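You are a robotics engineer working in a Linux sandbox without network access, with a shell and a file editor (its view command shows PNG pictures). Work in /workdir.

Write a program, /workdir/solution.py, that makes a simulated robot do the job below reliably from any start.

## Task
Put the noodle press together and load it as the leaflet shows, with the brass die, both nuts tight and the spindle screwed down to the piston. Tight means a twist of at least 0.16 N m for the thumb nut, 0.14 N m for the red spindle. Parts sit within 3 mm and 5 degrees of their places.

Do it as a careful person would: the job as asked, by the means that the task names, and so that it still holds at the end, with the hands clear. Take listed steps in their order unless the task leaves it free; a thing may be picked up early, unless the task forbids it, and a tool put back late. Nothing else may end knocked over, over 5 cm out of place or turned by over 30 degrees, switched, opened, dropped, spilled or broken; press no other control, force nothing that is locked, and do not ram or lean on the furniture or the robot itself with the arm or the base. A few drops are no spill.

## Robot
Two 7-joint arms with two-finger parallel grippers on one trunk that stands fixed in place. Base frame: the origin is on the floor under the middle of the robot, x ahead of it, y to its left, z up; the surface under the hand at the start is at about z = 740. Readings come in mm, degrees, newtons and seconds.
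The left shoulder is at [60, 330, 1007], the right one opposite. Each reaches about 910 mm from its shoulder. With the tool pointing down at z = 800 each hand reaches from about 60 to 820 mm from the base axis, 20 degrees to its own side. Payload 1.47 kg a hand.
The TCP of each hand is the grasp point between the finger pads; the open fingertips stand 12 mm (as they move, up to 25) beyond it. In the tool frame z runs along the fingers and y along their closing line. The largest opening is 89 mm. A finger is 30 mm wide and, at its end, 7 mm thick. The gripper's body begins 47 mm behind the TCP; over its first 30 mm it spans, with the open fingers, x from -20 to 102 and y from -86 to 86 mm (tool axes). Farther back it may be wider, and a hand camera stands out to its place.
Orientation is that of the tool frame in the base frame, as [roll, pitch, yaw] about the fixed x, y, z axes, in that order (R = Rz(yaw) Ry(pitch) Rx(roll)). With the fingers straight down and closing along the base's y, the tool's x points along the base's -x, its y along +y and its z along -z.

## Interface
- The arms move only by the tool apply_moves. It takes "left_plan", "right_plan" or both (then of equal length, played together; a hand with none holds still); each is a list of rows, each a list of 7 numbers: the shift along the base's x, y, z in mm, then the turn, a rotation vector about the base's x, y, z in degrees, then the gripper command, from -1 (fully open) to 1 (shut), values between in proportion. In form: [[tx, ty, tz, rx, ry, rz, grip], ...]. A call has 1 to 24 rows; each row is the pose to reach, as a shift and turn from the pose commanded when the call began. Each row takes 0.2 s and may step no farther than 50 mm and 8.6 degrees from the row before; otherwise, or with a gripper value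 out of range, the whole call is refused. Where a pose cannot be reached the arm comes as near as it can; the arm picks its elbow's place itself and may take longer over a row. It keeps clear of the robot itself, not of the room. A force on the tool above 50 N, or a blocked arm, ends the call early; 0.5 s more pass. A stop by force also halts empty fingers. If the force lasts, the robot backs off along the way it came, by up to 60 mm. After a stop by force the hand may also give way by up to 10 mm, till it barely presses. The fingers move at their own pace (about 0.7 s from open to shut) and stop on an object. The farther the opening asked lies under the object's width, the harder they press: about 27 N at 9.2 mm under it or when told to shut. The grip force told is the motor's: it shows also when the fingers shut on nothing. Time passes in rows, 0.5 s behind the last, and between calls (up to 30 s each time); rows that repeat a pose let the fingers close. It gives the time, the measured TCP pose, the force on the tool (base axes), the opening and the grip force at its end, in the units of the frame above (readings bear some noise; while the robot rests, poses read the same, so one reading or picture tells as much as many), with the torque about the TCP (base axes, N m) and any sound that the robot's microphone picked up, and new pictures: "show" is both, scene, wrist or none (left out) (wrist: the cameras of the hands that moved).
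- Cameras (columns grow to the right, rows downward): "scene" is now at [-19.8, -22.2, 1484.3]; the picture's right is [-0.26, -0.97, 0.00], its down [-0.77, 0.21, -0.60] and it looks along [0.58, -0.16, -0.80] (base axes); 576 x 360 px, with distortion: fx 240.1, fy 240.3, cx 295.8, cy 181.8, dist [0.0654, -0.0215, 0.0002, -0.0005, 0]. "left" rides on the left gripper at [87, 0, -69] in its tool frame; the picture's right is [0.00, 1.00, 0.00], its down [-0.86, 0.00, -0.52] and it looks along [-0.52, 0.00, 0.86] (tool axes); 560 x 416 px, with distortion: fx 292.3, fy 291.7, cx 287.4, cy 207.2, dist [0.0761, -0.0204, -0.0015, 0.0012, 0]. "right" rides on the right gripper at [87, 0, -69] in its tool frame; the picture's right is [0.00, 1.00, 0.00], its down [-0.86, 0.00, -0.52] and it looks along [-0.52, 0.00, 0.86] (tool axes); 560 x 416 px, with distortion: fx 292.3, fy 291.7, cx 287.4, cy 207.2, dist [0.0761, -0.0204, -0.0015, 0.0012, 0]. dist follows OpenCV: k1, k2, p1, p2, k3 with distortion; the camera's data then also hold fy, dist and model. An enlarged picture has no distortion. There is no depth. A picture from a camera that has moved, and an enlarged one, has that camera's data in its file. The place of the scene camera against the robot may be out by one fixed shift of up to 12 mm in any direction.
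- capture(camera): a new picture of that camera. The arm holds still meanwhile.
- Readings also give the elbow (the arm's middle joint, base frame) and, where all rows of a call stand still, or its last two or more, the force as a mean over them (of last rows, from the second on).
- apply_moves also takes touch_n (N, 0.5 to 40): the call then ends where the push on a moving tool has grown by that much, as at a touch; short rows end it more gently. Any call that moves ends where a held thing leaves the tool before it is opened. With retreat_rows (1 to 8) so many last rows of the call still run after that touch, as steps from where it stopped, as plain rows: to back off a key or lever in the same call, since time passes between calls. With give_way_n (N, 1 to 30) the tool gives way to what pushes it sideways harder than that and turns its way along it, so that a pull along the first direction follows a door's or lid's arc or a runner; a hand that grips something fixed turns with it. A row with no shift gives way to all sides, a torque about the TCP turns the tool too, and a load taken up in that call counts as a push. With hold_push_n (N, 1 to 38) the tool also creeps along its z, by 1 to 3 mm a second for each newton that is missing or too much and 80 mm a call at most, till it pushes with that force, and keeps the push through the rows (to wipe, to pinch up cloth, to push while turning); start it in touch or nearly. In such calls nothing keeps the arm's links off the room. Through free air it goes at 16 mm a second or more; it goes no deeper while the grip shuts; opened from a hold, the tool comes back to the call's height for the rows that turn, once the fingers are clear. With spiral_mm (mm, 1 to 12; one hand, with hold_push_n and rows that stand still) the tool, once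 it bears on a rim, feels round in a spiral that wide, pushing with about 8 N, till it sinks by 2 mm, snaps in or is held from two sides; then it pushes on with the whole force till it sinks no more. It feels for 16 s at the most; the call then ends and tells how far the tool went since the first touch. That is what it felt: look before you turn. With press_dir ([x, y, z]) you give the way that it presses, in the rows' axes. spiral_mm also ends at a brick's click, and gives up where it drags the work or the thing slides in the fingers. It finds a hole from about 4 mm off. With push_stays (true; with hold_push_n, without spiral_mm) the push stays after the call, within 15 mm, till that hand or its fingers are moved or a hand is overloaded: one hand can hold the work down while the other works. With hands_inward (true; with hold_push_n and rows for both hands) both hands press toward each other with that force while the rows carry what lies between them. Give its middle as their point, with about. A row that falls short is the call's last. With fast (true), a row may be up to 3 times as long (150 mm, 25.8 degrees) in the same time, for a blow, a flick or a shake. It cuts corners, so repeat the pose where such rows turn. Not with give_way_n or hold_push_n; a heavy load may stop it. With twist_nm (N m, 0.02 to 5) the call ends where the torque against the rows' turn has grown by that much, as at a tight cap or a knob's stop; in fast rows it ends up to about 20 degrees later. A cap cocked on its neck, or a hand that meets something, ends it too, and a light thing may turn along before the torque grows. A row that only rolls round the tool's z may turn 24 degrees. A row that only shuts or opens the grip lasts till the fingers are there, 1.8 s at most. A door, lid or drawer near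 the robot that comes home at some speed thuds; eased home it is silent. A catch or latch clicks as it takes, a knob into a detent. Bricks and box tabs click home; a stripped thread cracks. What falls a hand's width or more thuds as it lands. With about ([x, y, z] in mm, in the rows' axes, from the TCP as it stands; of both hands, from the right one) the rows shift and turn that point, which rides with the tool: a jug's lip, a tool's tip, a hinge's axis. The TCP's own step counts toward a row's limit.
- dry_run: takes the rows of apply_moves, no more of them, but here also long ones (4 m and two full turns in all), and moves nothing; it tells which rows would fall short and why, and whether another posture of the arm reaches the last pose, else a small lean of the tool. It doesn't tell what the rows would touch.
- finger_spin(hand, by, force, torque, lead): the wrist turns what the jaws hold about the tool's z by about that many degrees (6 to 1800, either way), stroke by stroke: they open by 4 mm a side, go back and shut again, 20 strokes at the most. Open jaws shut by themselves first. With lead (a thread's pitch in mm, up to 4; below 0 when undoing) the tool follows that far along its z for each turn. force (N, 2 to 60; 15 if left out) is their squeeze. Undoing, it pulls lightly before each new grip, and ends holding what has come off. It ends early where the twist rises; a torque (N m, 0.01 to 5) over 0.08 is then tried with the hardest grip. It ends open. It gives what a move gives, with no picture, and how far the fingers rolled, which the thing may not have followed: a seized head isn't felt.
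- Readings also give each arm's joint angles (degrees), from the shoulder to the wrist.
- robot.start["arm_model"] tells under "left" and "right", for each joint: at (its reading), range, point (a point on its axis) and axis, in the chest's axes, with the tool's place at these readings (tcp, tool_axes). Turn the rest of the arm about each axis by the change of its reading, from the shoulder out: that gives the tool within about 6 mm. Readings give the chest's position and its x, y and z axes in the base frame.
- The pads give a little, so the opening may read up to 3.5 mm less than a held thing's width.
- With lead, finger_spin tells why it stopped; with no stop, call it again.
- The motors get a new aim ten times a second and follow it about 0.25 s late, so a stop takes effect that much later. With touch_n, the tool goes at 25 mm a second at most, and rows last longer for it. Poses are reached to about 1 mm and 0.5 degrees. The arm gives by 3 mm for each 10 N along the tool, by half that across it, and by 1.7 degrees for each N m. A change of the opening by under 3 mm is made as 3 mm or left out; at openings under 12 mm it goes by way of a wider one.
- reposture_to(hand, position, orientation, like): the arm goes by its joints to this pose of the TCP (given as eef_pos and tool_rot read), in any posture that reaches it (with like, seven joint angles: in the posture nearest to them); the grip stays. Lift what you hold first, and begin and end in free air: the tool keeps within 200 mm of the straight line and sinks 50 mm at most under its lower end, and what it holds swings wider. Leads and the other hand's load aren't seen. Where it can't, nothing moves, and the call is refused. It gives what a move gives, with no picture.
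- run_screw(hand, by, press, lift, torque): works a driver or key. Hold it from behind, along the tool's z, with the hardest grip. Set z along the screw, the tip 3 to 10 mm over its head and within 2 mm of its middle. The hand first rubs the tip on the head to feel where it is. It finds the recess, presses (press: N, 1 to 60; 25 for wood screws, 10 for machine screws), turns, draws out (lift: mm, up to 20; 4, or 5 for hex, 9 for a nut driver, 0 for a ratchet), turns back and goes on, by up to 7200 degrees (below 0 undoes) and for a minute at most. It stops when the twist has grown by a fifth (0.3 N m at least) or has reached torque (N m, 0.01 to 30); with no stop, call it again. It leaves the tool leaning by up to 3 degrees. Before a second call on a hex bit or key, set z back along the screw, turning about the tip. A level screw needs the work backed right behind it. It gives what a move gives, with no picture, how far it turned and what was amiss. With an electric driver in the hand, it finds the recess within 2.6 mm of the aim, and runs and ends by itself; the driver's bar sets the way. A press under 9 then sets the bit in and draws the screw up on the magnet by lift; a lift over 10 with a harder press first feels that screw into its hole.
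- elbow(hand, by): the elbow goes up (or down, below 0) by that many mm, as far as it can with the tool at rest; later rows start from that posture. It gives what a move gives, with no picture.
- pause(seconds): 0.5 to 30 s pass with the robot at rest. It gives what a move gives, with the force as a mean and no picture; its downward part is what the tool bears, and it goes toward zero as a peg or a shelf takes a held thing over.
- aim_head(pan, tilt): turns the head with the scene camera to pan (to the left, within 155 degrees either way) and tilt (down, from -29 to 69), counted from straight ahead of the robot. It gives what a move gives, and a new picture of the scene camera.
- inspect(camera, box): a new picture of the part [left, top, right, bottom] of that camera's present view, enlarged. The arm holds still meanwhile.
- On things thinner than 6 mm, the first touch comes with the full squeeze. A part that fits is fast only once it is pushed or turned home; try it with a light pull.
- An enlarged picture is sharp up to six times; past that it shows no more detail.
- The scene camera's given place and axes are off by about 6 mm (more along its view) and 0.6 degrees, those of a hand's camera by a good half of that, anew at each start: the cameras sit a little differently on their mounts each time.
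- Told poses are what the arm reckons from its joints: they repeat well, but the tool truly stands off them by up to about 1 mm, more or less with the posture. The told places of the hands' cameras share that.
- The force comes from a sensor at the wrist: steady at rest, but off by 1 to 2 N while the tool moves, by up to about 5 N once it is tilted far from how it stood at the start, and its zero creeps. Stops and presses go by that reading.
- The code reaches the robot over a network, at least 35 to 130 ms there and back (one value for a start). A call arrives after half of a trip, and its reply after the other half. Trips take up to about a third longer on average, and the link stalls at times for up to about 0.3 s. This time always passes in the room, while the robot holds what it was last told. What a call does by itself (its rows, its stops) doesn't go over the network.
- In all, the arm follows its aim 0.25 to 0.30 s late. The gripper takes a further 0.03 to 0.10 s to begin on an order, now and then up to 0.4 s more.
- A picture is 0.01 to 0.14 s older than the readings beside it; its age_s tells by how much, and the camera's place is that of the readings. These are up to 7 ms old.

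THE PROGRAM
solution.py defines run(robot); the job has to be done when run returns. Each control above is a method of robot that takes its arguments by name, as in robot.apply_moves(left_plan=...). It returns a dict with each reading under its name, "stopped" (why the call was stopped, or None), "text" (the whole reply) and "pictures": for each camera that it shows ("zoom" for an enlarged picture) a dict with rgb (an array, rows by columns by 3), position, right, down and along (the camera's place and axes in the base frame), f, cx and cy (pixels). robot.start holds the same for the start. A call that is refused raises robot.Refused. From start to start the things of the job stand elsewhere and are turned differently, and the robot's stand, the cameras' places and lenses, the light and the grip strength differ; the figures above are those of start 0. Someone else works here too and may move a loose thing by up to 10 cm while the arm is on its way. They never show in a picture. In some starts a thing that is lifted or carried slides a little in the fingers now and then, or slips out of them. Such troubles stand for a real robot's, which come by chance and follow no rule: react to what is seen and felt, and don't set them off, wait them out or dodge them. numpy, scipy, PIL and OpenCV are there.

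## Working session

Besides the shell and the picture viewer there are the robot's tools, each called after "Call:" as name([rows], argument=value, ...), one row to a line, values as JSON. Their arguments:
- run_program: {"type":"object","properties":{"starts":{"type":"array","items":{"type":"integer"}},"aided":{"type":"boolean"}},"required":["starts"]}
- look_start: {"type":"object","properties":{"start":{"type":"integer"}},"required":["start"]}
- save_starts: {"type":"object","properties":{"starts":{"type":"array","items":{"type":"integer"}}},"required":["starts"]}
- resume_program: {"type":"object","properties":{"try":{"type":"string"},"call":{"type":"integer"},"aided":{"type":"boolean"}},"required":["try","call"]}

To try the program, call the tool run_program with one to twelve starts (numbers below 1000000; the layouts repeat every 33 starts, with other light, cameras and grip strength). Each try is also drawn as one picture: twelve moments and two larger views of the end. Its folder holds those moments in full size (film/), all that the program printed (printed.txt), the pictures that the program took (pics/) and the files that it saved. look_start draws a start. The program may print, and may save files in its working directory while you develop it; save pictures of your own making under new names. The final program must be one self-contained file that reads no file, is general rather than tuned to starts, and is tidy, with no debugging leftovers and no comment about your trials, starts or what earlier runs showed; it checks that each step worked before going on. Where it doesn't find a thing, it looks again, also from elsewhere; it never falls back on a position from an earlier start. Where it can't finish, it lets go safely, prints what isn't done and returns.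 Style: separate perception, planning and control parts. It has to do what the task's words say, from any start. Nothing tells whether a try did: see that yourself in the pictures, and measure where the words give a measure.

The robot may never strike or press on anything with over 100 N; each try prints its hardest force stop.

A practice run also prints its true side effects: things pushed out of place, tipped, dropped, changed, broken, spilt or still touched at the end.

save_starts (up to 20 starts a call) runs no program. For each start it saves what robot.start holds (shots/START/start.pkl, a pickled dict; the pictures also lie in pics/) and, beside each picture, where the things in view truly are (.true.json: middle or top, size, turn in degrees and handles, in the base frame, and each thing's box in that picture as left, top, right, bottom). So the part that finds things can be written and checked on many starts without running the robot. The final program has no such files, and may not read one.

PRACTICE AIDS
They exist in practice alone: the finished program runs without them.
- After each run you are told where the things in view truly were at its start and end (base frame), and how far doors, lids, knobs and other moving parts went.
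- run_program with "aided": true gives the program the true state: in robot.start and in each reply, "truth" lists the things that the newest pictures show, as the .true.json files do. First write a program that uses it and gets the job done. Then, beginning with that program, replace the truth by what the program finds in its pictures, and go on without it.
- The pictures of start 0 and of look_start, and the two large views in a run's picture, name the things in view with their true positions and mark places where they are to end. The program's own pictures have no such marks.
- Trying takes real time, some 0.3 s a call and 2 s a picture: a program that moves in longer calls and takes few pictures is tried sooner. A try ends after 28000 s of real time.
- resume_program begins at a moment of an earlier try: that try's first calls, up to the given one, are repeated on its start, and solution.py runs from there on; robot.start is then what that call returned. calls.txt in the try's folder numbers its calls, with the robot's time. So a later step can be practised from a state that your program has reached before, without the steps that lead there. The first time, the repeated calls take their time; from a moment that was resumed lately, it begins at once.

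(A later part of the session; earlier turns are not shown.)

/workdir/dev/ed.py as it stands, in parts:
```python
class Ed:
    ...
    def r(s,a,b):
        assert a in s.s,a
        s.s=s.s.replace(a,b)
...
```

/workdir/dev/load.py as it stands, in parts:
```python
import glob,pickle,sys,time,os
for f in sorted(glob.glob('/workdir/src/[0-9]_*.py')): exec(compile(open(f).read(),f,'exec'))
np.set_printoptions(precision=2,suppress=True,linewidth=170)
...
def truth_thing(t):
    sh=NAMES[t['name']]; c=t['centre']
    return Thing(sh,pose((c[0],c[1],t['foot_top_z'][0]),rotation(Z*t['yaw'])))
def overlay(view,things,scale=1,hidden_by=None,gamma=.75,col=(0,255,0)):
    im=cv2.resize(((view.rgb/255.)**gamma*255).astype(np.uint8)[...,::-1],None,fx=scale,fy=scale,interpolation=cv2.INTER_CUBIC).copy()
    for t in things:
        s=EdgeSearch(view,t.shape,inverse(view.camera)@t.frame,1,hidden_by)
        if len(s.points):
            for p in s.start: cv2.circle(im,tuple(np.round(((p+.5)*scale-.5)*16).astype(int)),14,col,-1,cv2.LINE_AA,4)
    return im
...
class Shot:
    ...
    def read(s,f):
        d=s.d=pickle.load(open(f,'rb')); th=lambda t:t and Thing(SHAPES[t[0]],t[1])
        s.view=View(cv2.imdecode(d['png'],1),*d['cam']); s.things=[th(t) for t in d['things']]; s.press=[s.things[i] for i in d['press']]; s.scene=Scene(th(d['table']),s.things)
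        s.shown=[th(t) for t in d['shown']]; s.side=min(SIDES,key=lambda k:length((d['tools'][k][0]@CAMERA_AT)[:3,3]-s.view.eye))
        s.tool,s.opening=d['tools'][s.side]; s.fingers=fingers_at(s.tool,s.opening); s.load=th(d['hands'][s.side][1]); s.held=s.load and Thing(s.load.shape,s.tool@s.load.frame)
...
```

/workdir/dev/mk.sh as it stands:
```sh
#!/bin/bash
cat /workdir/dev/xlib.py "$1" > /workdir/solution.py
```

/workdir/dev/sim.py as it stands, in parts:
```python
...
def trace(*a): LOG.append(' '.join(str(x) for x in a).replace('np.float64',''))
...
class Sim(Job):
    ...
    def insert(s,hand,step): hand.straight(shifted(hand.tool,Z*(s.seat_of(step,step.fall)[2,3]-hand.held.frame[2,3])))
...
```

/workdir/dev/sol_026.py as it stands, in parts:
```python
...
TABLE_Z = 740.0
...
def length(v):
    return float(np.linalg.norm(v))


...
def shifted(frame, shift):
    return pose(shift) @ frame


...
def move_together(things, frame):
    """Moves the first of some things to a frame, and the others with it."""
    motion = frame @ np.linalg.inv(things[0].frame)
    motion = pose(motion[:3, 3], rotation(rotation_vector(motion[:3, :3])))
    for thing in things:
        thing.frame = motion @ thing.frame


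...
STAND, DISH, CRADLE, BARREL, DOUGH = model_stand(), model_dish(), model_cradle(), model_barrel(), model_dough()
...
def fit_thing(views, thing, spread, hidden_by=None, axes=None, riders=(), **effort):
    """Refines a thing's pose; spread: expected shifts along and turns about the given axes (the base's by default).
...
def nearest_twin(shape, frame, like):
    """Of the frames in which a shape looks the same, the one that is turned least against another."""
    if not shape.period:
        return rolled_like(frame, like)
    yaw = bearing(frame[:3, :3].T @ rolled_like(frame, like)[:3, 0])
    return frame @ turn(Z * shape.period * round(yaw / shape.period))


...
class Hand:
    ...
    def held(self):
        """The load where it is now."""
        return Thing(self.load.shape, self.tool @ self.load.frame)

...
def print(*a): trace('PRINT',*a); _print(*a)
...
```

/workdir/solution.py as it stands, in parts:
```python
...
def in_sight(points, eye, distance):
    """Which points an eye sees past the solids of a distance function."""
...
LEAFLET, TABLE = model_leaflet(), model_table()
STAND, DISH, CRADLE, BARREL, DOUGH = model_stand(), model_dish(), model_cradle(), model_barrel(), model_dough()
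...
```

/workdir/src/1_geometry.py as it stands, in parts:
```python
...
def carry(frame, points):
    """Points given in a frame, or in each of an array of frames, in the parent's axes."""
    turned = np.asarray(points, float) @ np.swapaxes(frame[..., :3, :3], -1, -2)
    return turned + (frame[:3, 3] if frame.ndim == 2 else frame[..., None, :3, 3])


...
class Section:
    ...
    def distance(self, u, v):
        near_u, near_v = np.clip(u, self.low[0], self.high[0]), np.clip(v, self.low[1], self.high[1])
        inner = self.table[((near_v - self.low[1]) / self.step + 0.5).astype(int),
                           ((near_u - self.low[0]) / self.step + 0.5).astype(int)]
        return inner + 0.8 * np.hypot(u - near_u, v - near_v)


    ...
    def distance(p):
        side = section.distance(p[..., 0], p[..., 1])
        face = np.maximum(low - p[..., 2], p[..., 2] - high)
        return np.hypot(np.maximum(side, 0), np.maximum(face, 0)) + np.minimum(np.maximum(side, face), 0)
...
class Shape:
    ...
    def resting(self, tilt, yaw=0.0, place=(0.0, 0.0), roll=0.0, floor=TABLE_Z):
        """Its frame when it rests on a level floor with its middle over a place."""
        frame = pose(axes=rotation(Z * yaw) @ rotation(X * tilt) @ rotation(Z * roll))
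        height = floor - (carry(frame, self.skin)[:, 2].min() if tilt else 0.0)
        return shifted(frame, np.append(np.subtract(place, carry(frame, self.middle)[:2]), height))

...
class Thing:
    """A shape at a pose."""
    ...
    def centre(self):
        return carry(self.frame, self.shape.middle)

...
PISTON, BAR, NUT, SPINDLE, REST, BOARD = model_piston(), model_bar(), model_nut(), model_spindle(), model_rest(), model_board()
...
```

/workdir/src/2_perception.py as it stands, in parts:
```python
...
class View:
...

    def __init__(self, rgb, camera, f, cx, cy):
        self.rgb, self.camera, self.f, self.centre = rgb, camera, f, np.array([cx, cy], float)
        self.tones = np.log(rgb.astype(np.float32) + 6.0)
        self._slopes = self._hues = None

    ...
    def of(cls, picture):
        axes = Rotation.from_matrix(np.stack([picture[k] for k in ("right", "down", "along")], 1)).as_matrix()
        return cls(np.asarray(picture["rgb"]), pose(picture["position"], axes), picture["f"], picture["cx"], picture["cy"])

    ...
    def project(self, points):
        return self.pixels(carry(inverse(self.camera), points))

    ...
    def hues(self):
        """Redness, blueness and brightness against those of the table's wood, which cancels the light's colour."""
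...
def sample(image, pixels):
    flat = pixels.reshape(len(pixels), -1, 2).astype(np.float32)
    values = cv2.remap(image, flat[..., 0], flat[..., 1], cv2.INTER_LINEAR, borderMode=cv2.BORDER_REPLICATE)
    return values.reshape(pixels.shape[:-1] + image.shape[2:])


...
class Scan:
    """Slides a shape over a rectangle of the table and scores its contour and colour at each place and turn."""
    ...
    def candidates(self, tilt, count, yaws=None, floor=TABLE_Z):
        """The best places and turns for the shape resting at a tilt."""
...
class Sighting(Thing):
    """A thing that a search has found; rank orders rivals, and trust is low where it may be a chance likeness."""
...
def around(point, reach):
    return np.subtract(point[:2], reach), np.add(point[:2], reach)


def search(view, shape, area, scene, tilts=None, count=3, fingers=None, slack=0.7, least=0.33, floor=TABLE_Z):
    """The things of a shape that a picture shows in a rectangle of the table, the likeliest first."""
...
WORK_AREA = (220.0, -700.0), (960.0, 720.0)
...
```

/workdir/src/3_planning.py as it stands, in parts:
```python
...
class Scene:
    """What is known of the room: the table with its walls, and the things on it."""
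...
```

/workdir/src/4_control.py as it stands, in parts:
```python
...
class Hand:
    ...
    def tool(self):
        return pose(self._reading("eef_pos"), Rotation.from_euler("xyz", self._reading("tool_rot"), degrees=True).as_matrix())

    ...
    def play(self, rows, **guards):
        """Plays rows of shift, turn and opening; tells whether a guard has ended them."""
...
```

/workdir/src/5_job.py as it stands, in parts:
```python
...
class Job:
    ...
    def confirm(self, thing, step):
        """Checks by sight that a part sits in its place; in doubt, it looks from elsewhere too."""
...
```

View /tmp/a.png

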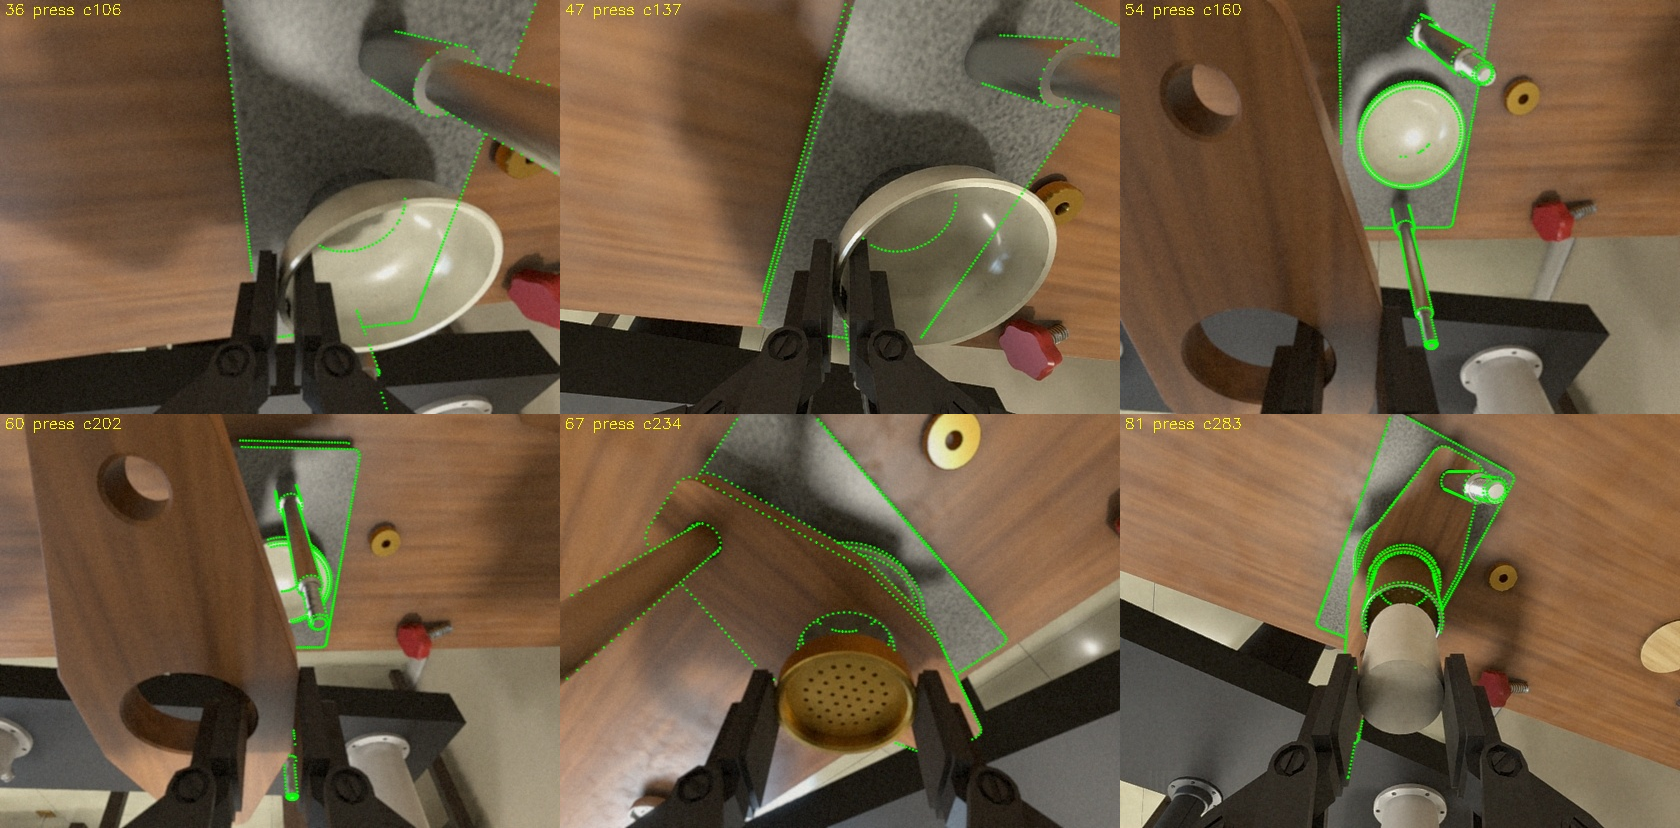

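```bash
cd /workdir; export OMP_NUM_THREADS=1; grep -n "is not DISH" dev/sol_026.py | head -3; cat > dev/g15.py <<'E'
"""press fits with the dish in the hand or as the only rider: with and without the dish as a hider"""
exec(open('/workdir/dev/load.py').read())
def hider2(things,fingers=None):
    def before(target):
        solids=[t.distance for t in things if t is not target and length((t.centre-target.centre)[:2])<t.shape.radius+target.shape.radius+90]+[fingers]
        return lambda p: np.min([s(p) for s in solids],axis=0)
    return before
R=collections.defaultdict(list)
for f in [f for r in sys.argv[1:] for f in sorted(glob.glob('/workdir/runs/%s_*/v*_press.pkl'%r))]:
    d=pickle.load(open(f,'rb'))
    if len(d['press'])>2: continue
    s=Shot.__new__(Shot); s.read(f)
    if s.held is None: continue
    tr=[t for t in (d['truth'] or []) if 'stand' in t['name']]
    if not tr: continue
    T=truth_thing(tr[0]); row=[]
    start=shifted(nearest_twin(STAND,T.frame,s.press[0].frame),(0.7,-0.7,0)); start[2,3]=TABLE_Z
    for h in (hider,hider2):
        move_together(s.press,start)
        seen=fit_thing([s.view],s.press[0],(2,2,.7,0,0,.5),h(s.press+[s.held],s.fingers),riders=s.press[1:])
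        row+=[length((seen.frame-T.frame)[:2,3]),seen.score]
    R[s.held.shape.name].append(row)
for k,v in R.items(): v=np.array(v); print(k,len(v),'mean',v.mean(0),'max',v.max(0),'min',v.min(0))
E
(python3 dev/g15.py 037 027 > /tmp/o1 & python3 dev/g15.py 034 026 > /tmp/o2; wait); cat /tmp/o1 /tmp/o2
```

```text
760:        solids = [thing.distance for thing in things if thing is not target and thing.shape is not DISH
dish 24 mean [0.79 0.5  0.79 0.71] max [1.88 0.61 1.88 0.82] min [0.26 0.37 0.26 0.51]
cradle 24 mean [0.8  0.57 0.8  0.57] max [1.93 0.69 1.93 0.69] min [0.05 0.45 0.05 0.45]
dish 23 mean [0.64 0.49 0.64 0.72] max [1.3  0.6  1.3  0.82] min [0.09 0.42 0.09 0.58]
cradle 23 mean [0.83 0.56 0.83 0.56] max [1.92 0.7  1.92 0.71] min [0.09 0.45 0.09 0.46]
```

```bash
cd /workdir; python3 - <<'E'
import re,glob,collections,numpy as np
R=collections.defaultdict(list)
for f in glob.glob('runs/03[47]_*/log.txt')+glob.glob('runs/027_*/log.txt'):
    L=open(f).read().split('\n')
    for i,l in enumerate(L):
        m=re.search(r'look ([a-z ]+) \(\(\[(.*?)\]\), ([\d.]+), ([\d.]+), ([\d.]+), ([\d.]+)\)',l)
        if m:
            e=re.search(r'err \[(.*)\]',L[i+1]); ok=e and np.linalg.norm([float(x) for x in e.group(1).split()])<9
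            R[m.group(1),round(float(m.group(6))/90),bool(ok)].append((float(m.group(3)),float(m.group(5))))
for k in sorted(R): v=np.array(R[k]); print(k,len(v),'trust',v[:,0].min(),np.median(v[:,0]).round(2),'colour',np.sort(v[:,1])[:4],np.median(v[:,1]).round(2))
E
export OMP_NUM_THREADS=1; ls runs/037_start13/v*head* runs/037_start13/v00[12]*; cat > /tmp/t.py <<'E'
exec(open('/workdir/dev/load.py').read())
s=Shot('037_start13',1); v=s.view
sc=Scene(s.scene.table,s.things)
scan=Scan(v,NUT,*WORK_AREA)
for g in scan.candidates(0,12):
    x=Sighting(v,g,[t for t in sc.things if length(t.centre-g.centre)>5],None,1); print(g.centre.round(),round(g.score,2),round(x.score,2),round(x.rank,2),round(x.colour,2),round(x.trust,2),[t.shape.name for t in sc.things if t.distance(g.centre)<12])
E
python3 /tmp/t.py
```

```text
('barrel', 0, True) 23 trust 0.75 0.86 colour [0.41 0.41 0.43 0.48] 0.54
('barrel', 1, False) 1 trust 0.27 0.27 colour [0.43] 0.43
('brass die', 0, True) 25 trust 0.78 0.87 colour [0.53 0.56 0.65 0.66] 0.77
('cradle', 0, True) 27 trust 0.61 0.67 colour [0.06 0.08 0.08 0.1 ] 0.21
('cross bar', 0, True) 31 trust 0.48 0.63 colour [0.24 0.25 0.35 0.36] 0.52
('cross bar', 1, False) 1 trust 0.24 0.24 colour [0.7] 0.7
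('cross bar', 2, True) 6 trust 0.64 0.65 colour [0.47 0.48 0.49 0.52] 0.5
('dish', 0, True) 23 trust 0.79 0.85 colour [0.14 0.21 0.22 0.23] 0.49
('dough', 0, True) 22 trust 0.75 0.86 colour [0.22 0.23 0.24 0.27] 0.4
('piston', 0, True) 23 trust 0.66 0.81 colour [0.11 0.28 0.3  0.3 ] 0.45
('spindle', 1, False) 1 trust 0.43 0.43 colour [0.48] 0.48
('spindle', 1, True) 26 trust 0.5 0.72 colour [0.13 0.13 0.17 0.2 ] 0.5
('thumb nut', 0, True) 46 trust 0.72 0.84 colour [0.   0.   0.05 0.35] 0.63
('thumb nut', 1, False) 2 trust 0.25 0.33 colour [0.   0.07] 0.04
('thumb nut', 2, True) 1 trust 0.74 0.74 colour [0.47] 0.47
runs/037_start13/v001_head.jpg
runs/037_start13/v001_head.jpg
runs/037_start13/v001_head.pkl
runs/037_start13/v001_head.pkl
runs/037_start13/v002_search.jpg
runs/037_start13/v002_search.pkl
[ 472. -194.  748.] 1.19 0.52 1.83 0.74 0.5 ['thumb nut']
[548.  96. 748.] 0.81 0.36 1.29 0.88 0.32 ['brass die']
[552.  74. 748.] 0.8 0.39 1.31 0.94 0.36 ['brass die']
[556.  84. 748.] 0.76 0.48 1.36 0.97 0.44 ['brass die']
[558.  94. 748.] 0.73 0.37 1.22 0.95 0.3 ['brass die']
[538.  92. 748.] 0.69 0.36 1.17 0.83 0.32 ['brass die']
[542.  76. 748.] 0.67 0.34 1.13 0.78 0.3 ['brass die']
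[ 542. -532.  748.] 0.58 0.39 1.08 0.19 0.35 ['cross bar']
[ 462. -192.  748.] 0.57 0.35 1.03 0.31 0.29 ['thumb nut']
[566.  86. 748.] 0.55 0.35 1.02 0.85 0.23 ['brass die']
[562.  72. 748.] 0.54 0.32 0.98 0.87 0.26 ['brass die']
[532.  82. 748.] 0.54 0.34 0.99 0.76 0.29 ['brass die']
```

```bash
cd /workdir; export OMP_NUM_THREADS=1; cat > /tmp/t.py <<'E'
exec(open('/workdir/dev/load.py').read())
s=Shot('037_start13',1); v=s.view
p=v.project(np.array([689.6,-311.2,748.])).astype(int); print(p,v.rgb.shape)
t=Thing(NUT,NUT.resting(0,0,(689.6,-311.2)),.5)
x=Sighting(v,t,s.things,None,1); print(x.centre,x.score,x.colour,x.trust, sample(v.hues(),v.project(carry(x.frame,NUT.spots[:8]))).mean(0))
print(Scan(v,NUT,*around(t.centre,20)).candidates(0,1)[0].score)
a=overlay(v,[],1); c=cv2.resize(a[p[1]-60:p[1]+60,p[0]-80:p[0]+80],None,fx=3,fy=3,interpolation=cv2.INTER_CUBIC)
cv2.imwrite('/tmp/a.png',np.hstack([cv2.resize(a,(int(360*a.shape[1]/a.shape[0]),360)),c]))
E
python3 /tmp/t.py
```

```text
[1103  200] (617, 1659, 3)
[ 687.32 -312.32  748.34] 0.5553953051567078 0.4341186285018921 0.4576668867824229 [-0.1  -0.27 -0.34]
0.46989381313323975
```

View /tmp/a.png

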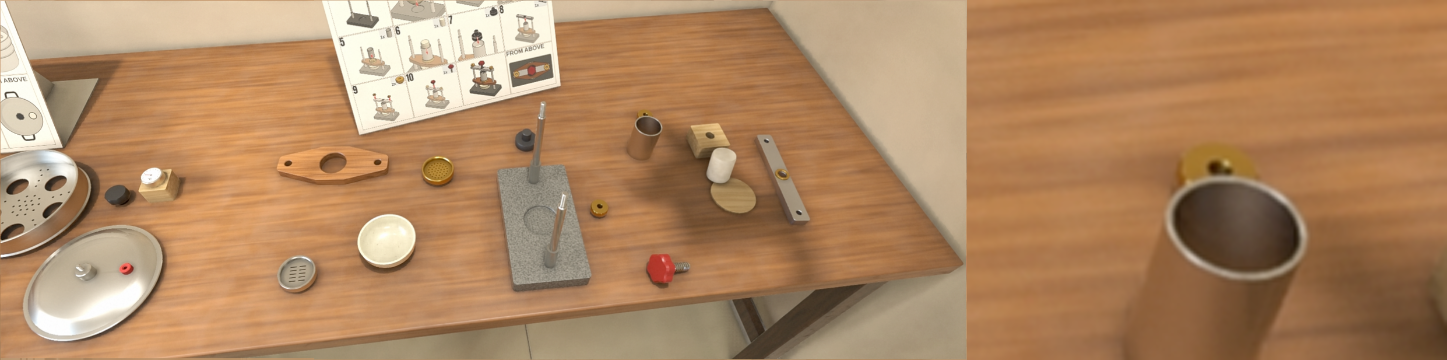

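```bash
cd /workdir; export OMP_NUM_THREADS=1; python3 - <<'E'
import sys; sys.path.insert(0,'dev')
from ed import Ed
with Ed('src/2_perception.py') as e:
    e.r('''for thing in things if thing is not target and thing.shape is not DISH
''','''for thing in things if thing is not target
''')
    e.r('''    scan = Scan(view, shape, *area)
    guesses = [guess for tilt in tilts or shape.tilts[:1] for guess in scan.candidates(tilt, count, floor=floor) if guess.score > 0.45
               and all(in_sight(guess.centre[None], view.eye, screen.distance)[0] for screen in scene.of(LEAFLET))]
''','''    def is_possible(guess):
        return (guess.score > 0.45 and all(other.distance(guess.centre) > -1 for other in scene.things)
                and all(in_sight(guess.centre[None], view.eye, screen.distance)[0] for screen in scene.of(LEAFLET)))
    scan = Scan(view, shape, *area)
    guesses = [guess for tilt in tilts or shape.tilts[:1]
               for guess in itertools.islice(filter(is_possible, scan.candidates(tilt, 5 * count, floor=floor)), count)]
''')
E
cat > dev/final.py <<'E'
"""Builds the clean program: python3 dev/final.py [target]"""
import ast,glob,sys,re,builtins
s=''.join(open(f).read() for f in sorted(glob.glob('/workdir/src/[0-9]_*.py')))
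lines=s.split('\n'); drop=set()
for n in ast.walk(ast.parse(s)):
    if isinstance(n,ast.Expr) and isinstance(n.value,ast.Call) and getattr(n.value.func,'id','') in('trace','show','dump'):
        drop|=set(range(n.lineno-1,n.end_lineno))
s='\n'.join(l for i,l in enumerate(lines) if i not in drop)
s=re.sub(r'\n{4,}','\n\n\n',s)
tree=ast.parse(s)
loads={n.id for n in ast.walk(tree) if isinstance(n,ast.Name) and isinstance(n.ctx,ast.Load)}
attrs={n.attr for n in ast.walk(tree) if isinstance(n,ast.Attribute) and isinstance(n.ctx,ast.Load)}
known=set(dir(builtins))
for n in ast.walk(tree):
    if isinstance(n,(ast.FunctionDef,ast.ClassDef)):
        known.add(n.name)
        if n.name not in loads|attrs and n.name not in('run','__init__'): print('unused def',n.name)
    if isinstance(n,ast.alias):
        a=n.asname or n.name; known.add(a)
        if a not in loads: print('unused import',a)
    if isinstance(n,ast.Name) and isinstance(n.ctx,ast.Store):
        known.add(n.id)
        if n.id not in loads|attrs and n.id!='_': print('unused name',n.id,n.lineno)
    if isinstance(n,ast.Attribute) and isinstance(n.ctx,ast.Store) and n.attr not in attrs: print('unused attribute',n.attr)
    if isinstance(n,ast.arg): known.add(n.arg)
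    if isinstance(n,ast.ExceptHandler) and n.name: known.add(n.name)
    if isinstance(n,ast.FunctionDef):
        used={m.id for m in ast.walk(n) if isinstance(m,ast.Name) and isinstance(m.ctx,ast.Load)}
        for v in ({m.id for m in ast.walk(n) if isinstance(m,ast.Name) and isinstance(m.ctx,ast.Store)}|{a.arg for a in n.args.args})-used-{'_','self','cls'}: print('unused local',v,'in',n.name)
print('undefined',loads-known); L=s.split('\n'); print(len(L),'lines, longest',max(map(len,L)),'over 120:',sum(len(l)>120 for l in L),'over 140:',sum(len(l)>140 for l in L))
open(sys.argv[1] if len(sys.argv)>1 else '/workdir/solution.py','w').write(s)
E
python3 dev/final.py /tmp/final.py; cat dev/g4.py | head -20; (python3 dev/sim.py 0 10 > /tmp/o1 2>&1 & python3 dev/sim.py 10 20 > /tmp/o2 2>&1; wait); cut -c1-150 /tmp/o1 /tmp/o2
```

```text
unused local start in spiral_in
unused local step in confirm
undefined set()
2686 lines, longest 144 over 120: 104 over 140: 5
exec(open('/workdir/dev/load.py').read())
if sys.argv[1]=='head':
  for f in sorted(glob.glob('/workdir/runs/02[67]_*/v*_head.pkl')):
    s=Shot.__new__(Shot); s.read(f); t0=time.time()
    sc=Scene(s.scene.table,s.scene.of(LEAFLET)+s.press); F=find_missing(s.view,sc)
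    old=[t for t in s.things if t not in sc.things]
    print(f[14:26],len(old),len(F),'lost',[t.shape.name for t in old if not any(n.shape is t.shape and length(n.centre-t.centre)<3 for n in F)],'new',[t.shape.name for t in F if not any(n.shape is t.shape and length(n.centre-t.centre)<3 for n in old)],'%.0fs'%(time.time()-t0),flush=True)
else:
  for f in sorted(glob.glob('/workdir/runs/02[67]_*/v*_suspect.pkl')+glob.glob('/workdir/runs/033_*/v*.pkl')):
    s=Shot.__new__(Shot); s.read(f); v=s.view
    sh=s.shown[0].shape if s.shown else BAR if '033' in f else STEPS[len(s.press)-1].shape
    sc=Scene(s.scene.table,[t for t in s.things if t.shape is not sh or t in s.press])
    c=v.on_plane(np.array(v.rgb.shape[1::-1])/2.,TABLE_Z)[:2]; t0=time.time()
    F=suspects(v,sh,around(c,130),sc,s.fingers)
    tr=[q['centre'] for q in s.d['truth'] or [] if NAMES.get(q['name']) is sh]
    print(f[14:-4],sh.name,len(tr),[(round(lean(t.frame)),round(t.trust,2),round(min([length(t.centre-q) for q in tr],default=999))) for t in F[:3]],'%.1fs'%(time.time()-t0),flush=True)
0 ok cpu 24 t 251 wind 0 over 0 {} 
1 ok cpu 17 t 263 wind 0 over 0 {} 
2 ok cpu 18 t 272 wind 0 over 0 {} 
3 ok cpu 20 t 240 wind 1 over 0 {} 
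4 ok cpu 22 t 246 wind 0 over 0 {} 
5 ok cpu 38 t 280 wind 0 over 0 {} 
6 ok cpu 16 t 261 wind 0 over 0 {} 
7 ok cpu 18 t 245 wind 0 over 0 {} 
8 ok cpu 16 t 249 wind 0 over 0 {} 
9 ok cpu 50 t 367 wind 0 over 0 {} 
10 ok cpu 23 t 288 wind 0 over 0 {} 
11 ok cpu 19 t 282 wind 0 over 0 {} 
12 ok cpu 18 t 250 wind 0 over 0 {} 
13 ok cpu 21 t 231 wind 0 over 0 {} 
14 ok cpu 19 t 247 wind 0 over 0 {} 
15 ok cpu 19 t 252 wind 0 over 0 {} 
16 ok cpu 20 t 261 wind 0 over 0 {} 
17 ok cpu 19 t 277 wind 0 over 0 {} 
18 ok cpu 18 t 265 wind 0 over 0 {} 
19 ok cpu 25 t 282 wind 0 over 0 {} 
```

```bash
cd /workdir; export OMP_NUM_THREADS=1; python3 - <<'E'
import sys; sys.path.insert(0,'dev')
from ed import Ed
with Ed('src/4_control.py') as e:
    e.r('''        start = self.tool[2, 3]
        self.play([[0, 0, 0, 0, 0, 0, self.asked]] * 2, hold_push_n=9.0''','''        trace("   spiral from", self.tool[2, 3])
        self.play([[0, 0, 0, 0, 0, 0, self.asked]] * 2, hold_push_n=9.0''')
    e.r('trace("   spiral", self.tool[2, 3] - start)','trace("   spiral to", self.tool[2, 3])')
with Ed('src/5_job.py') as e:
    e.r('def confirm(self, thing, step):','def confirm(self, thing):')
    e.r('trace("placed", step.shape.name','trace("placed", thing.shape.name')
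    e.r('self.confirm(self.pending, step)','self.confirm(self.pending)')
E
sed -i "s/02\[67\]_\*\/v\*_head/03[47]_*\/v*_head/" dev/g4.py; python3 dev/g4.py head | grep -v "lost \[\] new \[\]"; python3 dev/sim.py 0 1; python3 dev/mk.py dev/x1.py; cp solution.py dev/sol_038.py
```

```text
0 ok cpu 23 t 251 wind 0 over 0 {} 
```

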